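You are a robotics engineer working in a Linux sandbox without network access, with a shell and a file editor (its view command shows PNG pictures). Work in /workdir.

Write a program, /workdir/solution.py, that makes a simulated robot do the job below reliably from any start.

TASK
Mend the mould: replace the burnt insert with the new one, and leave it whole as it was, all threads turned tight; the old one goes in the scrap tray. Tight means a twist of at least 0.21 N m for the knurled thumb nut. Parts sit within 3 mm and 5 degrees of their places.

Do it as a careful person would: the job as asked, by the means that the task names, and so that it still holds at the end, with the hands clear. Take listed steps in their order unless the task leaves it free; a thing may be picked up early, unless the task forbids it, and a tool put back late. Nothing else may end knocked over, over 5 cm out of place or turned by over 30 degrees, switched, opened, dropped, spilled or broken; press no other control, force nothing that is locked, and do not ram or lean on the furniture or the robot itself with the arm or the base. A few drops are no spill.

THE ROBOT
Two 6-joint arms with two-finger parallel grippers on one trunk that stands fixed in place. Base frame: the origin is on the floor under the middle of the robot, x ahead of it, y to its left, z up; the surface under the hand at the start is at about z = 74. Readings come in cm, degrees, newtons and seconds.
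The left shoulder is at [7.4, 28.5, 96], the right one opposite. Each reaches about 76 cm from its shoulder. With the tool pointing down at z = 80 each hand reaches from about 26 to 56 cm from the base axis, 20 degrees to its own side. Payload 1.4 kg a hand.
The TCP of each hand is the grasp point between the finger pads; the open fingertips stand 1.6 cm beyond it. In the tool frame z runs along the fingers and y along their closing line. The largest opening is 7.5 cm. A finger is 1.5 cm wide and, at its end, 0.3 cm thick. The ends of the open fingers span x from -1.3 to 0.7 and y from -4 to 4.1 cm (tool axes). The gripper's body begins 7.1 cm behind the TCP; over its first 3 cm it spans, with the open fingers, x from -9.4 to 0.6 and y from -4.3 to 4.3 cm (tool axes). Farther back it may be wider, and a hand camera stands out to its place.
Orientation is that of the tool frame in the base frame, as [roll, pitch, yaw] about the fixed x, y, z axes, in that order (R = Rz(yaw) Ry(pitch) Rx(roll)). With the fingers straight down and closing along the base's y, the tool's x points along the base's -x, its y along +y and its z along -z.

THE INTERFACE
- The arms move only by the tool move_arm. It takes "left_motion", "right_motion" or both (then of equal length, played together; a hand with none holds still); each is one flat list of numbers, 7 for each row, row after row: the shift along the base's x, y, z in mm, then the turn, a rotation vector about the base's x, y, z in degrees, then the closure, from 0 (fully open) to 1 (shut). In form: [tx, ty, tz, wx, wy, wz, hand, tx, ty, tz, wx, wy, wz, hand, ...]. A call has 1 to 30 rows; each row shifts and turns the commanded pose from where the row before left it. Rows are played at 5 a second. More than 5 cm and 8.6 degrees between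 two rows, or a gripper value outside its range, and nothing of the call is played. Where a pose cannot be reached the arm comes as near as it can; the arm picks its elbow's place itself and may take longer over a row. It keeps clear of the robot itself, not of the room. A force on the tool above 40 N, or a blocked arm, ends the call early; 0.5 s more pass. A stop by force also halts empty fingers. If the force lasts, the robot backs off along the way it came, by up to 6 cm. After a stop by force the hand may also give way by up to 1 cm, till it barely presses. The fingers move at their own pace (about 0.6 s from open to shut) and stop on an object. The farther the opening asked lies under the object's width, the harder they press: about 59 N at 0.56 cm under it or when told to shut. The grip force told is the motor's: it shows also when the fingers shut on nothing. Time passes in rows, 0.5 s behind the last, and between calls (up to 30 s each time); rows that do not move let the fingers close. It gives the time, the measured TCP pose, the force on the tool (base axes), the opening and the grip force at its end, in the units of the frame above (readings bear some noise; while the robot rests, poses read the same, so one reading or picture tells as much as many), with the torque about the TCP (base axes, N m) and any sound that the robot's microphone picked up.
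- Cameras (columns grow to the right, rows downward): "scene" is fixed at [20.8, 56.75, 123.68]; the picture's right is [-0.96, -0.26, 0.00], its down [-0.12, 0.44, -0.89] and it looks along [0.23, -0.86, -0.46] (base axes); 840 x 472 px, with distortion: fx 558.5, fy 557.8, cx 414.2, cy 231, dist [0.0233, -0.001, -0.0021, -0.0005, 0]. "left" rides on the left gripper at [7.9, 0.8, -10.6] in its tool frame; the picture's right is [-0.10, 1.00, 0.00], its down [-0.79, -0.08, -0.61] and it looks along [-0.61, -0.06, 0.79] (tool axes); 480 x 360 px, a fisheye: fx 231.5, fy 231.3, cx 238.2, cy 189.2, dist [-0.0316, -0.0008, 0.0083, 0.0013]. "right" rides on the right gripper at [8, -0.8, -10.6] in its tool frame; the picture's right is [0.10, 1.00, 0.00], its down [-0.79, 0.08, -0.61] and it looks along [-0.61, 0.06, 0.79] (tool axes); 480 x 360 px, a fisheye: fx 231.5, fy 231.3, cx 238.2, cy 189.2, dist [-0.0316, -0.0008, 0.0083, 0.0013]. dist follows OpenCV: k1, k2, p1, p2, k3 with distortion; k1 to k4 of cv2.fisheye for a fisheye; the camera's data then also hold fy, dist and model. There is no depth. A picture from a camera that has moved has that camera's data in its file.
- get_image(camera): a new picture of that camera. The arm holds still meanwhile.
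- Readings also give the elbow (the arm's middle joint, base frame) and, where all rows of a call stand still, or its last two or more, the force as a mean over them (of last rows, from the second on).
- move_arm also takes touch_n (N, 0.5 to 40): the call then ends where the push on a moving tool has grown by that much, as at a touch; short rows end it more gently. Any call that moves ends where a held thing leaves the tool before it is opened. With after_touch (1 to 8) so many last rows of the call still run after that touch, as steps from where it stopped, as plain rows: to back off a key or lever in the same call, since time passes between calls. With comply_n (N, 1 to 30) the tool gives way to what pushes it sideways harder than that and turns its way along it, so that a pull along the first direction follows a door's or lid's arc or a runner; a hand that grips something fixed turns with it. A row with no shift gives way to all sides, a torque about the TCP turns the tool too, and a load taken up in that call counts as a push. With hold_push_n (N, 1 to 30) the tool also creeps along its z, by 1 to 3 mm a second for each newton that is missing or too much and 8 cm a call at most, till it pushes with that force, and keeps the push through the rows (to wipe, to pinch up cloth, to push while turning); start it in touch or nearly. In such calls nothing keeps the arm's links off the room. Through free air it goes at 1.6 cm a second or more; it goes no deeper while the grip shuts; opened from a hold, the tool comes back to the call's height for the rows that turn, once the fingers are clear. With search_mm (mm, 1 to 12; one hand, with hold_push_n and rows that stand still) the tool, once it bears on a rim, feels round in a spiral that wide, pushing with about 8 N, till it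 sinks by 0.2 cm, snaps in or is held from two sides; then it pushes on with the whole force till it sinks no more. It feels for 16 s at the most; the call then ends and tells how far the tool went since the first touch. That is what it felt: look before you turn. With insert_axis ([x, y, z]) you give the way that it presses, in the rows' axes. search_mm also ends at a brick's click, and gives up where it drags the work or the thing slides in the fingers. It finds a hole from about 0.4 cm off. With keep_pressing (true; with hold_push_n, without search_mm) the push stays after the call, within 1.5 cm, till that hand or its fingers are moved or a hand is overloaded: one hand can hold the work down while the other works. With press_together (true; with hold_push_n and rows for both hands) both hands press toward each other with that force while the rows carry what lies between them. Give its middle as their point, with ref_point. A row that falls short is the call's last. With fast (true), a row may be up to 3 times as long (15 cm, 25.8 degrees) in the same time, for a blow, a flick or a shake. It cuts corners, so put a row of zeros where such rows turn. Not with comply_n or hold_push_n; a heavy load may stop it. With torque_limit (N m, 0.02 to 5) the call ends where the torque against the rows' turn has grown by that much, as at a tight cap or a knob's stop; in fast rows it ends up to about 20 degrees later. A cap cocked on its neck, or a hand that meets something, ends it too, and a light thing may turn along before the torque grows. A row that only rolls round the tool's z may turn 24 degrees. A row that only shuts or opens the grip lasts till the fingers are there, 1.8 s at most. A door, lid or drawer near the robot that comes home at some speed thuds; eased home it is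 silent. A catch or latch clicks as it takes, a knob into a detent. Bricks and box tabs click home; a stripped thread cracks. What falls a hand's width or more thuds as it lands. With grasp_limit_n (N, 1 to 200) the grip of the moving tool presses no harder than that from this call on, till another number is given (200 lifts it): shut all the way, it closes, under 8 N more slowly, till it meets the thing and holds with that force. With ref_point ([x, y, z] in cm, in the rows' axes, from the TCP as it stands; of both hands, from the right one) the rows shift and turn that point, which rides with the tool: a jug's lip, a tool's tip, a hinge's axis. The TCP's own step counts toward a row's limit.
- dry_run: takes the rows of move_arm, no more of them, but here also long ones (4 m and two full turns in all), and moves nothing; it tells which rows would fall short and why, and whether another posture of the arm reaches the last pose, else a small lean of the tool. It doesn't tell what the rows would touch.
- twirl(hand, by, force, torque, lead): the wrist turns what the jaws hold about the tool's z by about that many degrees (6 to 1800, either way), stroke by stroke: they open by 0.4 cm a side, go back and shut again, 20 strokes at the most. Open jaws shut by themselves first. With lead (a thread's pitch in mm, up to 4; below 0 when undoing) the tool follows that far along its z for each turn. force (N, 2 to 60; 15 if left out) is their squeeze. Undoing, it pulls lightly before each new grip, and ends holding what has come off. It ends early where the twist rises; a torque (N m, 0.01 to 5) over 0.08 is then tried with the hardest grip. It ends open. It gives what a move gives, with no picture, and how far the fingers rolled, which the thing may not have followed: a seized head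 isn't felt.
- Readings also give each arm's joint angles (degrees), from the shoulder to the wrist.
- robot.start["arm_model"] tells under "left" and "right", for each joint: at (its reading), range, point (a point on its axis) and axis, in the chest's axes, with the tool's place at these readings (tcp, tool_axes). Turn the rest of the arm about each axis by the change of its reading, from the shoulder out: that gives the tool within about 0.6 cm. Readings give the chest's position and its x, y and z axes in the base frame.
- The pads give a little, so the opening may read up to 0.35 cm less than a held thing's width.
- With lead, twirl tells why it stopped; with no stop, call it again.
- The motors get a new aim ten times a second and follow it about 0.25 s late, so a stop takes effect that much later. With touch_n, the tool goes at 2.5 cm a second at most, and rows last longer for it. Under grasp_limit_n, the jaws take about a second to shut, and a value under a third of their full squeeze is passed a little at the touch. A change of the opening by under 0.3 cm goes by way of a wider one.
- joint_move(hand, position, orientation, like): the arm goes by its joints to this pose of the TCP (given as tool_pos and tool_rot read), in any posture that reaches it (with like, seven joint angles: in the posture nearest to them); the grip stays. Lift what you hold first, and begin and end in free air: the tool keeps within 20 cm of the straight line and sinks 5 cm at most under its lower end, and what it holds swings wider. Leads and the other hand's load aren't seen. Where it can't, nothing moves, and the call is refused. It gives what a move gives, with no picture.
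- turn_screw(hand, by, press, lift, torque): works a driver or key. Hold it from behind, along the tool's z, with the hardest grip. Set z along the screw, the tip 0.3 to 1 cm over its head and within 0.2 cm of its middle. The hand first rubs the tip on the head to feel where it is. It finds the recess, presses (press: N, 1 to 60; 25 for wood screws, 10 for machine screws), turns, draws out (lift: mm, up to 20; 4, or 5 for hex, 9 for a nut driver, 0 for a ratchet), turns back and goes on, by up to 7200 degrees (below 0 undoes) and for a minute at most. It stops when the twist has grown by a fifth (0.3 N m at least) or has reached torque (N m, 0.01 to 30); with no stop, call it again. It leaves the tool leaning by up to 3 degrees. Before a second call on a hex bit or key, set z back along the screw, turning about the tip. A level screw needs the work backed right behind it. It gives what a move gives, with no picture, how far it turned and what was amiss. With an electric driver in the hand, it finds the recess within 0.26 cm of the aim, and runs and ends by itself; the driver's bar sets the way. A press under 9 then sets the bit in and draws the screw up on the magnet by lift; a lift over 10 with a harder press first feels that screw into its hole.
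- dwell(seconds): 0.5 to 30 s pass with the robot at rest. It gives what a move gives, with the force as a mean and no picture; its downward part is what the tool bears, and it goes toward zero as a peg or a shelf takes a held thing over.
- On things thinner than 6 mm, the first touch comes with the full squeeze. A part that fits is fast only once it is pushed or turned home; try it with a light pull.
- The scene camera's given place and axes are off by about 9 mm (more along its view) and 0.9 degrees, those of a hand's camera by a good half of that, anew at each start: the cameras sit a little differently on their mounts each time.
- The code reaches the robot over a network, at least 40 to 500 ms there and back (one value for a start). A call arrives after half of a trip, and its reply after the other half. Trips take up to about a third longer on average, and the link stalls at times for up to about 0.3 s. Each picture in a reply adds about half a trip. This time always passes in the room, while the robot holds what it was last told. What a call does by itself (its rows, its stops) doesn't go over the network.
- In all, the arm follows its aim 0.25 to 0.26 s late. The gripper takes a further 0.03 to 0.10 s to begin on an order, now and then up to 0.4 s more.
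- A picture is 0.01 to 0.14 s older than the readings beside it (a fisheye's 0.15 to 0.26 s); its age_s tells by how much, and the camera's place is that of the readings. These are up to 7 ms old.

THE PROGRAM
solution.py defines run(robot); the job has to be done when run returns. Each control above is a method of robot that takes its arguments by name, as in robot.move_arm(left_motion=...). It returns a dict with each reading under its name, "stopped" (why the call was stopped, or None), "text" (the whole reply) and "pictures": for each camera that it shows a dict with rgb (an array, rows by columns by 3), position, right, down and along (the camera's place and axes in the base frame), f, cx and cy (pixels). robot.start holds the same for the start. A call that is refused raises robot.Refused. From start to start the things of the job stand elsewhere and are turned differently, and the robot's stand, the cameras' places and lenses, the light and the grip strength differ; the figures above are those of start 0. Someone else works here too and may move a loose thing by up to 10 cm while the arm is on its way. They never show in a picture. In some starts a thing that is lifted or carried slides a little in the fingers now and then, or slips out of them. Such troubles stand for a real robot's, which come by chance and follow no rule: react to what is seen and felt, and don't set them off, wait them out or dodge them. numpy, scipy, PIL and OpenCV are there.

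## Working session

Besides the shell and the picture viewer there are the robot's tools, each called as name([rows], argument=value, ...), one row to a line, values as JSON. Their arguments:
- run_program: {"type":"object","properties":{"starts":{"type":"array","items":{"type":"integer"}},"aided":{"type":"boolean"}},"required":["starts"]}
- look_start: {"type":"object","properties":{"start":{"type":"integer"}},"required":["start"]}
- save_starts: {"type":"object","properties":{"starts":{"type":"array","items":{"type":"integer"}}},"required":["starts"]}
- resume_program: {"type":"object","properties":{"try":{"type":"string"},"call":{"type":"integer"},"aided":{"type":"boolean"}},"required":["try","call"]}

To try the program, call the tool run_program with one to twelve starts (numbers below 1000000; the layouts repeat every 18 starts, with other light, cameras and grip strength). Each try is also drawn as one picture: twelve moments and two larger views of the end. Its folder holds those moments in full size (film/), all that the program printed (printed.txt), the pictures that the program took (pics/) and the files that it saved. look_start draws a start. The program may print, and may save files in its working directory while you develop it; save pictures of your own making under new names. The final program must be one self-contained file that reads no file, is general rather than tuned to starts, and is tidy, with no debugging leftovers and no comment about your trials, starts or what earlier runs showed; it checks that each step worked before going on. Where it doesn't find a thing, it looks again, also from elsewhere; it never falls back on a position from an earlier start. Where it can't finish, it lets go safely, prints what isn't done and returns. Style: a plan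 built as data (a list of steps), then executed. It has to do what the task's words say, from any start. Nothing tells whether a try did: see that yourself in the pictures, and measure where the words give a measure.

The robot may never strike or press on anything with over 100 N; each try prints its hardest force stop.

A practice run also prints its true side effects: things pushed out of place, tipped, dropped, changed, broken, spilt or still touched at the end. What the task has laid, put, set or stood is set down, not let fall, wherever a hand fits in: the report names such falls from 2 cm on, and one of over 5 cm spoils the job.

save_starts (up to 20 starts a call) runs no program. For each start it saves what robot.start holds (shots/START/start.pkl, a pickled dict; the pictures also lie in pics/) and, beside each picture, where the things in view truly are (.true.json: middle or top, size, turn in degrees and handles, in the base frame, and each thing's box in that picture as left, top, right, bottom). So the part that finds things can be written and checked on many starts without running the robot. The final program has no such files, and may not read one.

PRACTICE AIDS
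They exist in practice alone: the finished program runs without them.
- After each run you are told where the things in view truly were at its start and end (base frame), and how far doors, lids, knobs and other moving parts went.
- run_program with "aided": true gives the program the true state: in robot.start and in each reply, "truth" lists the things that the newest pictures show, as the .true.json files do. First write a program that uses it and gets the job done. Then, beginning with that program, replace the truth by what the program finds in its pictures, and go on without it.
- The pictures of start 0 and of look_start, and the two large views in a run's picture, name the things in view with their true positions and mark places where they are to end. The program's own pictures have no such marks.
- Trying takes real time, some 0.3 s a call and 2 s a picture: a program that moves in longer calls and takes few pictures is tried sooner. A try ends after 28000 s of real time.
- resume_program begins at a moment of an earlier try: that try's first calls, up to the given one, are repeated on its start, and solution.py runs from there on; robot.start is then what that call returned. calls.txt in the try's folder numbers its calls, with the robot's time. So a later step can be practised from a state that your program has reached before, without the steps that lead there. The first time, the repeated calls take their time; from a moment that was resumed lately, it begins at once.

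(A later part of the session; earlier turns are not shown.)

run_program(starts=[316,317,318,319,320,323], aided=true)

```text
start 316: the program ran to its end; ended at 797 s after 410 calls; force stops 0; side effects: none; picture: runs/024_start316/film.png
truly, at the start (base frame, cm): insert middle [49.4, -9.5, 78.0], turned -90.0 degrees; insert middle [53.1, -48.5, 76.0], turned 101.0 degrees; insert middle [49.4, -24.5, 78.0], turned -90.0 degrees; insert middle [55.6, -9.5, 78.0], turned 90.0 degrees; insert middle [55.6, -17.0, 78.0], turned 90.0 degrees; insert middle [55.6, -24.5, 78.0], turned 90.0 degrees; clamp bar middle [52.5, -17.0, 80.3], turned -90.0 degrees; knurled thumb nut middle [52.5, -4.2, 80.1], turned -90.0 degrees; knurled thumb nut middle [52.5, -29.8, 80.1], turned -90.0 degrees; burnt insert middle [49.4, -17.0, 78.0], turned -90.0 degrees; mould scrap top [46.6, 8.2, 74.4], turned -106.0 degrees; jaw pad middle [30.5, 8.0, 75.7], turned -87.0 degrees; scrap tray middle [46.6, 8.2, 75.5], turned -106.0 degrees
truly, at the end (base frame, cm): insert middle [49.4, -9.5, 78.0], turned -90.0 degrees; insert middle [53.1, -48.5, 76.0], turned 101.0 degrees; insert middle [49.4, -24.5, 78.0], turned -90.0 degrees; insert middle [55.6, -9.5, 78.0], turned 90.0 degrees; insert middle [55.6, -17.0, 78.0], turned 90.0 degrees; insert middle [55.6, -24.5, 78.0], turned 90.0 degrees; clamp bar middle [52.4, -17.1, 80.3], turned -90.0 degrees; knurled thumb nut middle [36.0, 13.8, 75.0], turned 44.0 degrees; knurled thumb nut middle [52.7, -39.5, 75.0], turned 16.0 degrees; burnt insert middle [49.4, -17.0, 78.0], turned -90.0 degrees; mould scrap top [46.6, 8.2, 74.4], turned -106.0 degrees; jaw pad middle [30.5, 8.0, 75.7], turned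 -87.0 degrees; lock pin middle [39.0, 63.1, 75.6], turned -90.0 degrees; scrap tray middle [46.6, 8.2, 75.5], turned -106.0 degrees; jaw pad middle [49.5, 63.5, 75.7], turned -90.0 degrees
done

start 317: the program ran to its end; ended at 647 s after 326 calls; force stops 0; side effects: none; picture: runs/024_start317/film.png
truly, at the start (base frame, cm): insert middle [44.4, -4.5, 78.0], turned -90.0 degrees; insert middle [28.1, -24.0, 76.0], turned 139.0 degrees; insert middle [44.4, -19.5, 78.0], turned -90.0 degrees; insert middle [50.6, -4.5, 78.0], turned 90.0 degrees; insert middle [50.6, -12.0, 78.0], turned 90.0 degrees; insert middle [50.6, -19.5, 78.0], turned 90.0 degrees; clamp bar middle [47.5, -12.0, 80.3], turned -90.0 degrees; knurled thumb nut middle [47.5, 0.8, 80.1], turned -90.0 degrees; knurled thumb nut middle [47.5, -24.8, 80.1], turned -90.0 degrees; burnt insert middle [44.4, -12.0, 78.0], turned -90.0 degrees; mould scrap top [51.4, 12.0, 74.4], turned 117.0 degrees; jaw pad middle [25.5, 13.0, 75.7], turned -87.0 degrees; scrap tray middle [51.4, 12.0, 75.5], turned 117.0 degrees
truly, at the end (base frame, cm): insert middle [44.4, -4.5, 78.0], turned -90.0 degrees; insert middle [28.1, -24.0, 76.0], turned 139.0 degrees; insert middle [44.4, -19.5, 78.0], turned -90.0 degrees; insert middle [50.6, -4.5, 78.0], turned 90.0 degrees; insert middle [50.6, -12.0, 78.0], turned 90.0 degrees; insert middle [50.6, -19.5, 78.0], turned 90.0 degrees; clamp bar middle [47.5, -12.0, 80.3], turned -90.0 degrees; knurled thumb nut middle [47.5, 0.8, 80.1], turned -90.0 degrees; knurled thumb nut middle [47.5, -24.8, 80.9], turned 19.0 degrees; burnt insert middle [44.4, -12.0, 78.0], turned -90.0 degrees; mould scrap top [51.4, 12.0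, 74.4], turned 117.0 degrees; jaw pad middle [25.5, 13.0, 75.7], turned -87.0 degrees; lock pin middle [34.0, 68.1, 75.6], turned -90.0 degrees; scrap tray middle [51.4, 12.0, 75.5], turned 117.0 degrees; black-tipped post strap middle [45.3, -65.5, 75.9], turned 0.0 degrees; jaw pad middle [44.5, 68.5, 75.7], turned -90.0 degrees
Trying to nut: the right nut has slid in the fingers.
Trying to nut: something is in the way under the right nut.
Trying to nut: the right nut slipped out of the fingers.
Trying to nut: the right nut does not come up.
Trying to nut: the right nut does not come up.
Trying to nut: the right nut does not come up.
Trying to nut: the right nut does not come up.
Trying to nut: the right nut does not come up.
Trying to nut: the right nut does not come up.
Trying to nut: the right nut does not come up.
FAILED at nut

start 318: the program ran to its end; ended at 774 s after 400 calls; force stops 0; side effects: none; picture: runs/024_start318/film.png
truly, at the start (base frame, cm): insert middle [44.4, -4.5, 78.0], turned -90.0 degrees; insert middle [43.0, -32.7, 76.0], turned -2.0 degrees; insert middle [44.4, -19.5, 78.0], turned -90.0 degrees; insert middle [50.6, -4.5, 78.0], turned 90.0 degrees; insert middle [50.6, -12.0, 78.0], turned 90.0 degrees; insert middle [50.6, -19.5, 78.0], turned 90.0 degrees; clamp bar middle [47.5, -12.0, 80.3], turned -90.0 degrees; knurled thumb nut middle [47.5, 0.8, 80.1], turned -90.0 degrees; knurled thumb nut middle [47.5, -24.8, 80.1], turned -90.0 degrees; burnt insert middle [44.4, -12.0, 78.0], turned -90.0 degrees; mould scrap top [42.4, 12.2, 74.4], turned -80.0 degrees; lock pin middle [34.0, 68.1, 75.6], turned -90.0 degrees; jaw pad middle [25.5, 13.0, 75.7], turned -87.0 degrees; jaw pad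 middle [44.5, 68.5, 75.7], turned -90.0 degrees; scrap tray middle [42.4, 12.2, 75.5], turned -80.0 degrees; gripper jaw middle [54.0, 68.5, 78.6], turned -90.0 degrees
truly, at the end (base frame, cm): insert middle [44.4, -4.5, 78.0], turned -90.0 degrees; insert middle [43.0, -32.7, 76.0], turned -2.0 degrees; insert middle [44.4, -19.5, 78.0], turned -90.0 degrees; insert middle [50.6, -4.5, 78.0], turned 90.0 degrees; insert middle [50.6, -12.0, 78.0], turned 90.0 degrees; insert middle [50.6, -19.5, 78.0], turned 90.0 degrees; clamp bar middle [47.5, -12.0, 80.3], turned -90.0 degrees; knurled thumb nut middle [55.9, 9.6, 75.0], turned -89.0 degrees; knurled thumb nut middle [52.5, -34.3, 75.0], turned 15.0 degrees; burnt insert middle [44.4, -12.0, 78.0], turned -90.0 degrees; mould scrap top [42.4, 12.2, 74.4], turned -80.0 degrees; jaw pad middle [25.5, 13.0, 75.7], turned -87.0 degrees; scrap tray middle [42.4, 12.2, 75.5], turned -80.0 degrees; lock pin middle [34.0, 68.1, 75.6], turned -90.0 degrees; black-tipped post strap middle [45.3, -65.5, 75.9], turned 0.0 degrees; jaw pad middle [44.5, 68.5, 75.7], turned -90.0 degrees
done

start 319: the program ran to its end; ended at 721 s after 400 calls; force stops 0; side effects: none; picture: runs/024_start319/film.png
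truly, at the start (base frame, cm): insert middle [44.4, 5.5, 78.0], turned -90.0 degrees; insert middle [33.0, -1.9, 76.0], turned 51.0 degrees; insert middle [44.4, -9.5, 78.0], turned -90.0 degrees; insert middle [50.6, 5.5, 78.0], turned 90.0 degrees; insert middle [50.6, -2.0, 78.0], turned 90.0 degrees; insert middle [50.6, -9.5, 78.0], turned 90.0 degrees; clamp bar middle [47.5, -2.0, 80.3], turned -90.0 degrees; knurled thumb nut middle [47.5, 10.8, 80.1], turned -90.0 degrees; knurled thumb nut middle [47.5, -14.8, 80.1], turned -90.0 degrees; burnt insert middle [44.4, -2.0, 78.0], turned -90.0 degrees; mould scrap top [40.1, 27.0, 74.4], turned -111.0 degrees; jaw pad middle [25.5, 23.0, 75.7], turned -87.0 degrees; scrap tray middle [40.1, 27.0, 75.5], turned -111.0 degrees; pasted negative plate middle [45.3, -63.5, 81.6], turned 0.0 degrees; black-tipped post strap middle [45.3, -55.5, 75.9], turned 0.0 degrees; pasted negative plate middle [45.3, -67.1, 81.6], turned 0.0 degrees
truly, at the end (base frame, cm): insert middle [44.4, 5.5, 78.0], turned -90.0 degrees; insert middle [33.0, -1.9, 76.0], turned 51.0 degrees; insert middle [44.4, -9.5, 78.0], turned -90.0 degrees; insert middle [50.6, 5.5, 78.0], turned 90.0 degrees; insert middle [50.6, -2.0, 78.0], turned 90.0 degrees; insert middle [50.6, -9.5, 78.0], turned 90.0 degrees; clamp bar middle [47.5, -2.0, 80.3], turned -90.0 degrees; knurled thumb nut middle [51.4, 19.8, 75.0], turned 22.0 degrees; knurled thumb nut middle [46.5, -24.3, 75.0], turned 32.0 degrees; burnt insert middle [44.4, -2.0, 78.0], turned -90.0 degrees; mould scrap top [40.1, 27.0, 74.4], turned -111.0 degrees; jaw pad middle [25.5, 23.0, 75.7], turned -87.0 degrees; scrap tray middle [40.1, 27.0, 75.5], turned -111.0 degrees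; black-tipped post strap middle [45.3, -55.5, 75.9], turned 0.0 degrees; pasted negative plate middle [45.3, -63.5, 81.6], turned 0.0 degrees; pasted negative plate middle [45.3, -67.1, 81.6], turned 0.0 degrees
done

start 320: the program ran to its end; ended at 667 s after 363 calls; force stops 0; side effects: none; picture: runs/024_start320/film.png
truly, at the start (base frame, cm): insert middle [44.4, 0.5, 78.0], turned -90.0 degrees; insert middle [39.6, -25.5, 76.0], turned -127.0 degrees; insert middle [44.4, -14.5, 78.0], turned -90.0 degrees; insert middle [50.6, 0.5, 78.0], turned 90.0 degrees; insert middle [50.6, -7.0, 78.0], turned 90.0 degrees; insert middle [50.6, -14.5, 78.0], turned 90.0 degrees; clamp bar middle [47.5, -7.0, 80.3], turned -90.0 degrees; knurled thumb nut middle [47.5, 5.8, 80.1], turned -90.0 degrees; knurled thumb nut middle [47.5, -19.8, 80.1], turned -90.0 degrees; burnt insert middle [44.4, -7.0, 78.0], turned -90.0 degrees; mould scrap top [47.4, 22.1, 74.4], turned -104.0 degrees; jaw pad middle [25.5, 18.0, 75.7], turned -87.0 degrees; black-tipped post strap middle [45.3, -60.5, 75.9], turned 0.0 degrees; pasted negative plate middle [45.3, -68.5, 81.6], turned 0.0 degrees; scrap tray middle [47.4, 22.1, 75.5], turned -104.0 degrees; pasted negative plate middle [45.3, -72.1, 81.6], turned 0.0 degrees
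truly, at the end (base frame, cm): insert middle [44.4, 0.5, 78.0], turned -90.0 degrees; insert middle [39.6, -25.5, 76.0], turned -127.0 degrees; insert middle [44.4, -14.5, 78.0], turned -90.0 degrees; insert middle [50.6, 0.5, 78.0], turned 90.0 degrees; insert middle [50.6, -7.0, 78.0], turned 90.0 degrees; insert middle [50.6, -14.5, 78.0], turned 90.0 degrees; clamp bar middle [47.5, -7.0, 80.3], turned -90.0 degrees; knurled thumb nut middle [34.3, 14.1, 75.0], turned 29.0 degrees; knurled thumb nut middle [47.5, -30.1, 75.0], turned 48.0 degrees; burnt insert middle [44.4, -7.0, 78.0], turned -90.0 degrees; mould scrap top [47.4, 22.1, 74.4], turned -104.0 degrees; jaw pad middle [25.5, 18.0, 75.7], turned -87.0 degrees; scrap tray middle [47.4, 22.1, 75.5], turned -104.0 degrees; black-tipped post strap middle [45.3, -60.5, 75.9], turned 0.0 degrees; pasted negative plate middle [45.3, -68.5, 81.6], turned 0.0 degrees; pasted negative plate middle [45.3, -72.1, 81.6], turned 0.0 degrees
done

start 323: the program ran to its end; ended at 771 s after 395 calls; force stops 0; side effects: none; picture: runs/024_start323/film.png
truly, at the start (base frame, cm): insert middle [49.4, -9.5, 78.0], turned -90.0 degrees; insert middle [39.7, -41.9, 76.0], turned 12.0 degrees; insert middle [49.4, -24.5, 78.0], turned -90.0 degrees; insert middle [55.6, -9.5, 78.0], turned 90.0 degrees; insert middle [55.6, -17.0, 78.0], turned 90.0 degrees; insert middle [55.6, -24.5, 78.0], turned 90.0 degrees; clamp bar middle [52.5, -17.0, 80.3], turned -90.0 degrees; knurled thumb nut middle [52.5, -4.2, 80.1], turned -90.0 degrees; knurled thumb nut middle [52.5, -29.8, 80.1], turned -90.0 degrees; burnt insert middle [49.4, -17.0, 78.0], turned -90.0 degrees; mould scrap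 top [54.7, 13.5, 74.4], turned -102.0 degrees; jaw pad middle [30.5, 8.0, 75.7], turned -87.0 degrees; scrap tray middle [54.7, 13.5, 75.5], turned -102.0 degrees
truly, at the end (base frame, cm): insert middle [49.4, -9.5, 78.0], turned -90.0 degrees; insert middle [39.7, -41.9, 76.0], turned 12.0 degrees; insert middle [49.4, -24.5, 78.0], turned -90.0 degrees; insert middle [55.6, -9.5, 78.0], turned 90.0 degrees; insert middle [55.6, -17.0, 78.0], turned 90.0 degrees; insert middle [55.6, -24.5, 78.0], turned 90.0 degrees; clamp bar middle [52.5, -17.0, 80.3], turned -90.0 degrees; knurled thumb nut middle [52.5, -4.2, 80.1], turned -90.0 degrees; knurled thumb nut middle [52.5, -29.8, 80.9], turned 17.0 degrees; burnt insert middle [49.4, -17.0, 78.0], turned -90.0 degrees; mould scrap top [54.7, 13.5, 74.4], turned -102.0 degrees; jaw pad middle [30.5, 8.0, 75.7], turned -87.0 degrees; jaw pad middle [49.5, 63.5, 75.7], turned -90.0 degrees; scrap tray middle [54.7, 13.5, 75.5], turned -102.0 degrees; gripper jaw middle [59.0, 63.5, 78.6], turned -90.0 degrees
Trying to nut: something is in the way under the right nut.
Trying to nut: the right arm stopped in row 14 (right hand): the arm was blocked; the commanded pose is now the measured one.
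Trying to nut: the right nut slipped out of the fingers.
Trying to nut: the right nut does not come up.
Trying to nut: the right nut does not come up.
Trying to nut: the right nut does not come up.
Trying to nut: the right nut does not come up.
Trying to nut: the right nut does not come up.
Trying to nut: the right nut does not come up.
Trying to nut: the right nut does not come up.
FAILED at nut
```

```bash
cd /workdir/dev; ls; wc -l src/*.py; ls ../runs | tail -30
```

```text
__pycache__
build.py
cfg.json
dry.py
ed.py
f1.py
f2.py
f3.py
fing.pkl
g1.py
h1.py
h2.py
h3.py
h4.py
hn.py
hv.py
j1.py
k1.pkl
k1.py
k2.py
kin.py
lib0.py
m1.py
m2.py
mock.py
ov.py
sag.py
sh.py
sheet.py
slips.py
sol.py
src
src_old
src_old2
st.py
t1.py
t2.py
t3.py
t7.py
t8.py
truthpath.py
tv.sh
v1.py
v2.py
v3.py
v4.py
v5.py
v6.py
v7.py
vis0.py
x1.py
x2.py
x3.py
x4.py
x5.py
x9.py
x_common.py
x_dev.py
x_drop.py
x_dry.py
x_nut.py
x_slip.py
   113 src/10_geometry.py
   243 src/20_vision.py
   224 src/30_shapes.py
   323 src/40_arm.py
   388 src/50_scene.py
   441 src/60_moves.py
   282 src/70_job.py
  2014 total
021_start244
021_start247
021_start249
021_start256
021_start257
021_start264
021_start290
021_start295
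022_start300
022_start301
022_start302
022_start303
022_start304
022_start305
022_start306
022_start307
022_start308
022_start309
022_start310
022_start311
023_start312
023_start313
023_start314
023_start315
024_start316
024_start317
024_start318
024_start319
024_start320
024_start323
```

```bash
cd /workdir/dev; cat src/70_job.py
```

```text
# ---------------------------------------------------------------- the job

Swing = namedtuple("Swing", "arm grip low high")
LIGHT_SQUEEZE, RUNNING_TWIST, FIRM_TWIST, TIGHT_TWIST = 0.4, 0.19, 0.33, 0.45


class Mender(Worker):
    """The steps of the job. Each looks at how things stand, so it can be run again after a trouble,
    and raises Trouble unless it has seen that it worked."""

    def __init__(self, robot):
        super().__init__(robot)
        self.biases = {}

    # ---- working at a stud

    def swing_for(self, nut):
        """The hand and grip that give the longest strokes round a nut's stud, and their ends."""
        home, yaws, best = self.scene.home(nut), span(180, 5), (0, None)
        for arm in self.arms:
            middle = arm.chain.bearing(home) - heading(home)
            easy = self.effort(arm, nut, self.on_stud(nut, middle + yaws, THREAD_LENGTH), NUT.grips) < 15
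            for grip, usable in zip(NUT.grips, easy.T):
                runs = [list(run) for ok, run in itertools.groupby(range(len(yaws)), lambda i: usable[i]) if ok]
                low, high = yaws[max(runs, key=len)][[0, -1]] + (5, -5) if runs else (0, 0)
                low, high = max(low, (low + high) / 2 - 100), min(high, (low + high) / 2 + 100)
                swing = Swing(arm, grip, middle + low, middle + high)
                merit = high - low - (180 - lean(grip)) - 0.3 * norm(home[:2, 3] - arm.chain.points[0, :2])
                merit += 25 * (self.key(nut, swing) in self.biases)
                if merit > best[0] and high - low > 50:
                    best = merit, swing
        if best[1] is None:
            raise Trouble(f"no hand can turn the {nut.name}")
        return best[1]

    @staticmethod
    def key(nut, swing):
        return nut, swing.arm, round(lean(swing.grip))

    def on_stud(self, nut, yaw, rise):
        return self.scene.home(nut) @ shift(z=rise) @ spin(yaw)

    def stroke(self, nut, swing, start, end, rise, press=0.0, lead=PITCH):
        """The aims of a stroke round the stud, which rises by lead for each turn."""
        yaws = np.linspace(start, end, int(abs(end - start) / 15) + 2)
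        return swing.arm.aims(self.on_stud(nut, yaws, rise + (yaws - start) / 360 * lead) @ swing.grip, press)

    def swing_back(self, nut, swing, start, end, rise):
        arm, back = swing.arm, self.stroke(nut, swing, start, end, rise, lead=0)
        arm.move([back[0], 2 * NUT_RADIUS + 1.05, *back[1:], *arm.circling(back[-1], 0.25, 4)], 1.5, 17, fast=True)

    def study(self, nut, swing, start, end):
        """Look at the mould from along a stroke, so that the hand will keep to the stud's axis.
        Gives the views."""
        self.make_way(swing.arm)
        swing.arm.move([2 * NUT_RADIUS + PLAY])
        views = []
        for yaw in (start, (start + end) / 2, end):
            self.travel(swing.arm, self.on_stud(nut, yaw, HOVER + THREAD_LENGTH) @ swing.grip)
            views.append(self.look(swing.arm))
        return views

    def check_nut(self, nut, swing, start, end):
        """How high the nut stands on its stud, as seen from along a stroke."""
        rises = [self.scene.measure_rise(view, nut) for view in self.study(nut, swing, start, end)]
        rises = [rise for rise in rises if rise is not None]
        if not rises:
            nut.lose()
            raise Trouble(f"the {nut.name} is not seen on its stud")
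        self.scene.put_home(nut, np.median(rises))
        return np.median(rises)

    def reach_for(self, nut, swing, start, end):
        """Bring the fingers round a nut on its stud, at the start of a stroke. Gives its rise."""
        rise = max(self.check_nut(nut, swing, end, start), 0)
        nut.pose = self.on_stud(nut, start, rise)
        self.approach(swing.arm, nut, swing.grip)
        return rise

    def learn_bias(self, nut, swing):
        """Note how far off the camera sees the clasped nut while the stud holds it in its true place."""
        truly, nut.fitted = nut.pose, False
        swing.arm.carry(nut, swing.grip)
        view = self.look(swing.arm)
        if view.sure and view.hold_seen and not swing.arm.slid:
            self.biases[self.key(nut, swing)] = np.clip(gap(truly, nut.pose)[:3], -0.25, 0.25)
        swing.arm.carry(None)
        nut.note(truly, True)

    def run_off(self, nut):
        """Turn a nut up its stud till it can be lifted off, and stand it on the table."""
        arm, grip, low, high = swing = self.swing_for(nut)
        rise = self.reach_for(nut, swing, low, high)
        rise *= rise > 0.2
        for count in range(int(10 * 360 / (high - low))):
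            self.clasp(arm, nut, grip)
            arm.move(self.stroke(nut, swing, low, high, rise, -0.15), 1.0, 16, fast=True)
            rise = min(rise + (high - low) / 360 * PITCH, THREAD_LENGTH)
            nut.pose = self.on_stud(nut, high, rise)
            if count == 1 and rise < 0.2:
                self.learn_bias(nut, swing)
            if rise > THREAD_LENGTH - 0.08 and self.lift(arm, nut, grip, 2.4):
                return self.park(arm)
            self.swing_back(nut, swing, high, low, rise)
            if count == 0:
                self.look(arm)
        raise Trouble(f"the {nut.name} does not come off")

    def start_nut(self, nut, swing):
        """Set a loose nut on its stud and give it a first stroke. It is let go only if it stays on."""
        arm, grip, low, high = swing
        self.stand_up(nut)
        self.study(nut, swing, low, high)
        loose = self.on_stud(nut, high, THREAD_LENGTH)
        self.fetch(nut, loose[None], [0], [arm], grip[None])
        goal = shift(*self.biases.get(self.key(nut, swing), np.zeros(3))) @ loose
        self.seat(arm, goal, STUD_TIP_Z - NUT_Z - THREAD_LENGTH)
        held = swing._replace(grip=inverse(loose) @ goal @ inverse(arm.hold))
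        arm.move(self.stroke(nut, held, high, low, THREAD_LENGTH, PRESS, 0), 1.0, 16, fast=True)
        self.look(arm, touching=True)
        miss = gap(loose, nut.pose)
        if norm(miss[:2]) > 0.45 or not -0.5 < miss[2] < 0.3:
            raise Trouble(f"the {nut.name} has left its stud")
        arm.carry(None)
        self.scene.put_home(nut, THREAD_LENGTH)
        self.swing_back(nut, swing, low, high, THREAD_LENGTH)

    def tighten(self, nut, swing, rise):
        """Turn on in small steps with the hardest grip. True once the twist is that of a tight nut,
        or is firm and grows no more because the fingers slip."""
        arm, twists = swing.arm, []
        self.clasp(arm, nut, swing.grip)
        for yaw in np.arange(swing.high - 6, max(swing.high - 73, swing.low), -6):
            aim = arm.aims(self.on_stud(nut, yaw, rise) @ swing.grip)[0]
            arm.move([aim] * 4)
            twists.append(arm.twist)
            if twists[-1] > TIGHT_TWIST or len(twists) > 3 and min(twists[-4:]) > FIRM_TWIST:
                print(f"The {nut.name} is turned with {twists[-1]:.2f} N m.")
                self.open_up(arm, 2 * NUT_RADIUS + PLAY)
                return True
        self.swing_back(nut, swing, yaw, swing.high, rise)
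        return False

    # ---- the steps

    def survey(self):
        for arm in self.arms[::-1]:
            self.rest(arm)
        for arm in self.arms:
            for y, tilt in ((34, -15), (24, -20), (40, -8)):
                self.travel(arm, shift(27, y * arm.outward, TABLE_Z + 18) @ hand_down(0, tilt))
                if arm.calibrate():
                    break
            self.rest(arm)
        for arm, goal in self.outlooks():
            self.look_from(arm, goal)
        if not self.scene.burnt.found:
            raise Trouble("no mould with a burnt insert is to be seen")
        self.find(self.scene.spare)
        self.find(self.scene.tray)
        self.scene.foreign = ~self.scene.bare

    def unscrew(self, name):
        nut = self.scene.named(name)
        self.find(nut)
        if nut.fitted:
            self.run_off(nut)
        self.stand_up(nut)

    def lay_aside(self, name):
        self.stand_up(self.scene.named(name))

    def scrap(self, name):
        thing, tray = self.scene.named(name), self.scene.tray

        def in_tray():
            self.find(tray)
            self.find(thing)
            place = apply(inverse(tray.pose) @ thing.pose, thing.shape.middle)
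            return np.abs(place[:2]).max() < 4.7 and place[2] < 3.3

        def places():
            x, y, yaw = grid(span(2, 1), span(2, 1), np.arange(0, 360, 15)).T
            inside = np.abs(apply(shift(x, y) @ spin(yaw), thing.shape.points)[..., :2]).max((1, 2)) < 4.5
            frames = (tray.pose @ shift(x, y, 0.4) @ spin(yaw))[inside]
            room = self.scene.heights([thing, tray], 0).elbowroom(apply(frames, thing.shape.filling))
            return frames, 1.5 * np.hypot(x, y)[inside] + 20 * np.maximum(0.8 - room, 0)

        if in_tray():
            return
        _, arm, _, _, goal = self.fetch(thing, *places(), self.arms, thing.shape.grips)
        self.travel(arm, shift(z=5) @ goal @ inverse(arm.hold))
        if not self.scene.locate(self.look(arm), tray, least=FAIR - 0.1):
            tray.doubt()
            raise Trouble("the scrap tray is not where it was")
        frames, costs = places()
        costs += self.effort(arm, thing, frames, inverse(arm.hold)[None])[:, 0] + 0.05 * norm(gap(goal, frames)[:, 3:])
        if not np.isfinite(costs).any():
            raise Trouble("the scrap tray is out of this hand's reach")
        self.set_down(arm, frames[costs.argmin()])
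        if not in_tray():
            raise Trouble(f"the {thing.name} is not in the tray")

    def fit(self, name, entry):
        scene, thing = self.scene, self.scene.named(name)
        self.find(thing)
        if not scene.at_home(thing):
            leg = self.fetch(thing, scene.home(thing)[None], [0], self.arms, thing.shape.grips)
            self.seat(leg.arm, leg.goal, entry)
            self.let_go(leg.arm)
            self.find(thing)
            if not scene.at_home(thing):
                raise Trouble(f"the {thing.name} does not sit in its place")
        scene.put_home(thing)

    def screw_on(self, name):
        nut = self.scene.named(name)
        self.find(nut)
        arm, grip, low, high = swing = self.swing_for(nut)
        if nut.fitted:
            rise = self.reach_for(nut, swing, high, low)
        else:
            self.start_nut(nut, swing)
            rise = THREAD_LENGTH
        for _ in range(int(10 * 360 / (high - low))):
            self.clasp(arm, nut, grip, LIGHT_SQUEEZE)
            press = PRESS if rise > THREAD_LENGTH - 0.2 else 0.1
            arm.move(self.stroke(nut, swing, high, low, rise, press), 1.0, 16, fast=True)
            rise, twist = max(rise - (high - low) / 360 * PITCH, 0.1), arm.twist
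            self.swing_back(nut, swing, low, high, rise)
            if twist > RUNNING_TWIST and self.tighten(nut, swing, rise):
                if self.check_nut(nut, swing, high, low) < 0.22:
                    return
                self.run_off(nut)
                raise Trouble(f"the {nut.name} jammed on its way down")
        raise Trouble(f"the {nut.name} does not get tight")

    def withdraw(self):
        self.recover()
        for arm in self.arms:
            self.rest(arm)


Step = namedtuple("Step", "aim action arguments")
PLAN = [
    Step("find the mould, the new insert and the tray", Mender.survey, ()),
    Step("take off the right nut", Mender.unscrew, ("right nut",)),
    Step("take off the left nut", Mender.unscrew, ("left nut",)),
    Step("lift off the clamp bar", Mender.lay_aside, ("clamp bar",)),
    Step("put the burnt insert in the scrap tray", Mender.scrap, ("burnt insert",)),
    Step("fit the new insert", Mender.fit, ("new insert", BLOCK_Z - SEAT_Z)),
    Step("put the clamp bar back", Mender.fit, ("clamp bar", STUD_TIP_Z - BAR_Z)),
    Step("screw the left nut tight", Mender.screw_on, ("left nut",)),
    Step("screw the right nut tight", Mender.screw_on, ("right nut",)),
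    Step("take the hands away", Mender.withdraw, ()),
]
LET_GO = Step("let go", Mender.abandon, ())
ATTEMPTS = 10


def carry_out(mender, step, attempts=ATTEMPTS):
    for attempt in range(attempts):
        try:
            if attempt:
                mender.recover()
            step.action(mender, *step.arguments)
            return True
        except Trouble as trouble:
            print(f"Trying to {step.aim}: {trouble}.")
    return False


def run(robot):
    mender = Mender(robot)
    for number, step in enumerate(PLAN):
        if not carry_out(mender, step):
            if not carry_out(mender, PLAN[-1], 2):
                carry_out(mender, LET_GO, 1)
                carry_out(mender, PLAN[-1], 2)
            print("Not done: " + "; ".join(left.aim for left in PLAN[number:-1] or PLAN[-1:]) + ".")
            return
    print("The mould is mended.")
```

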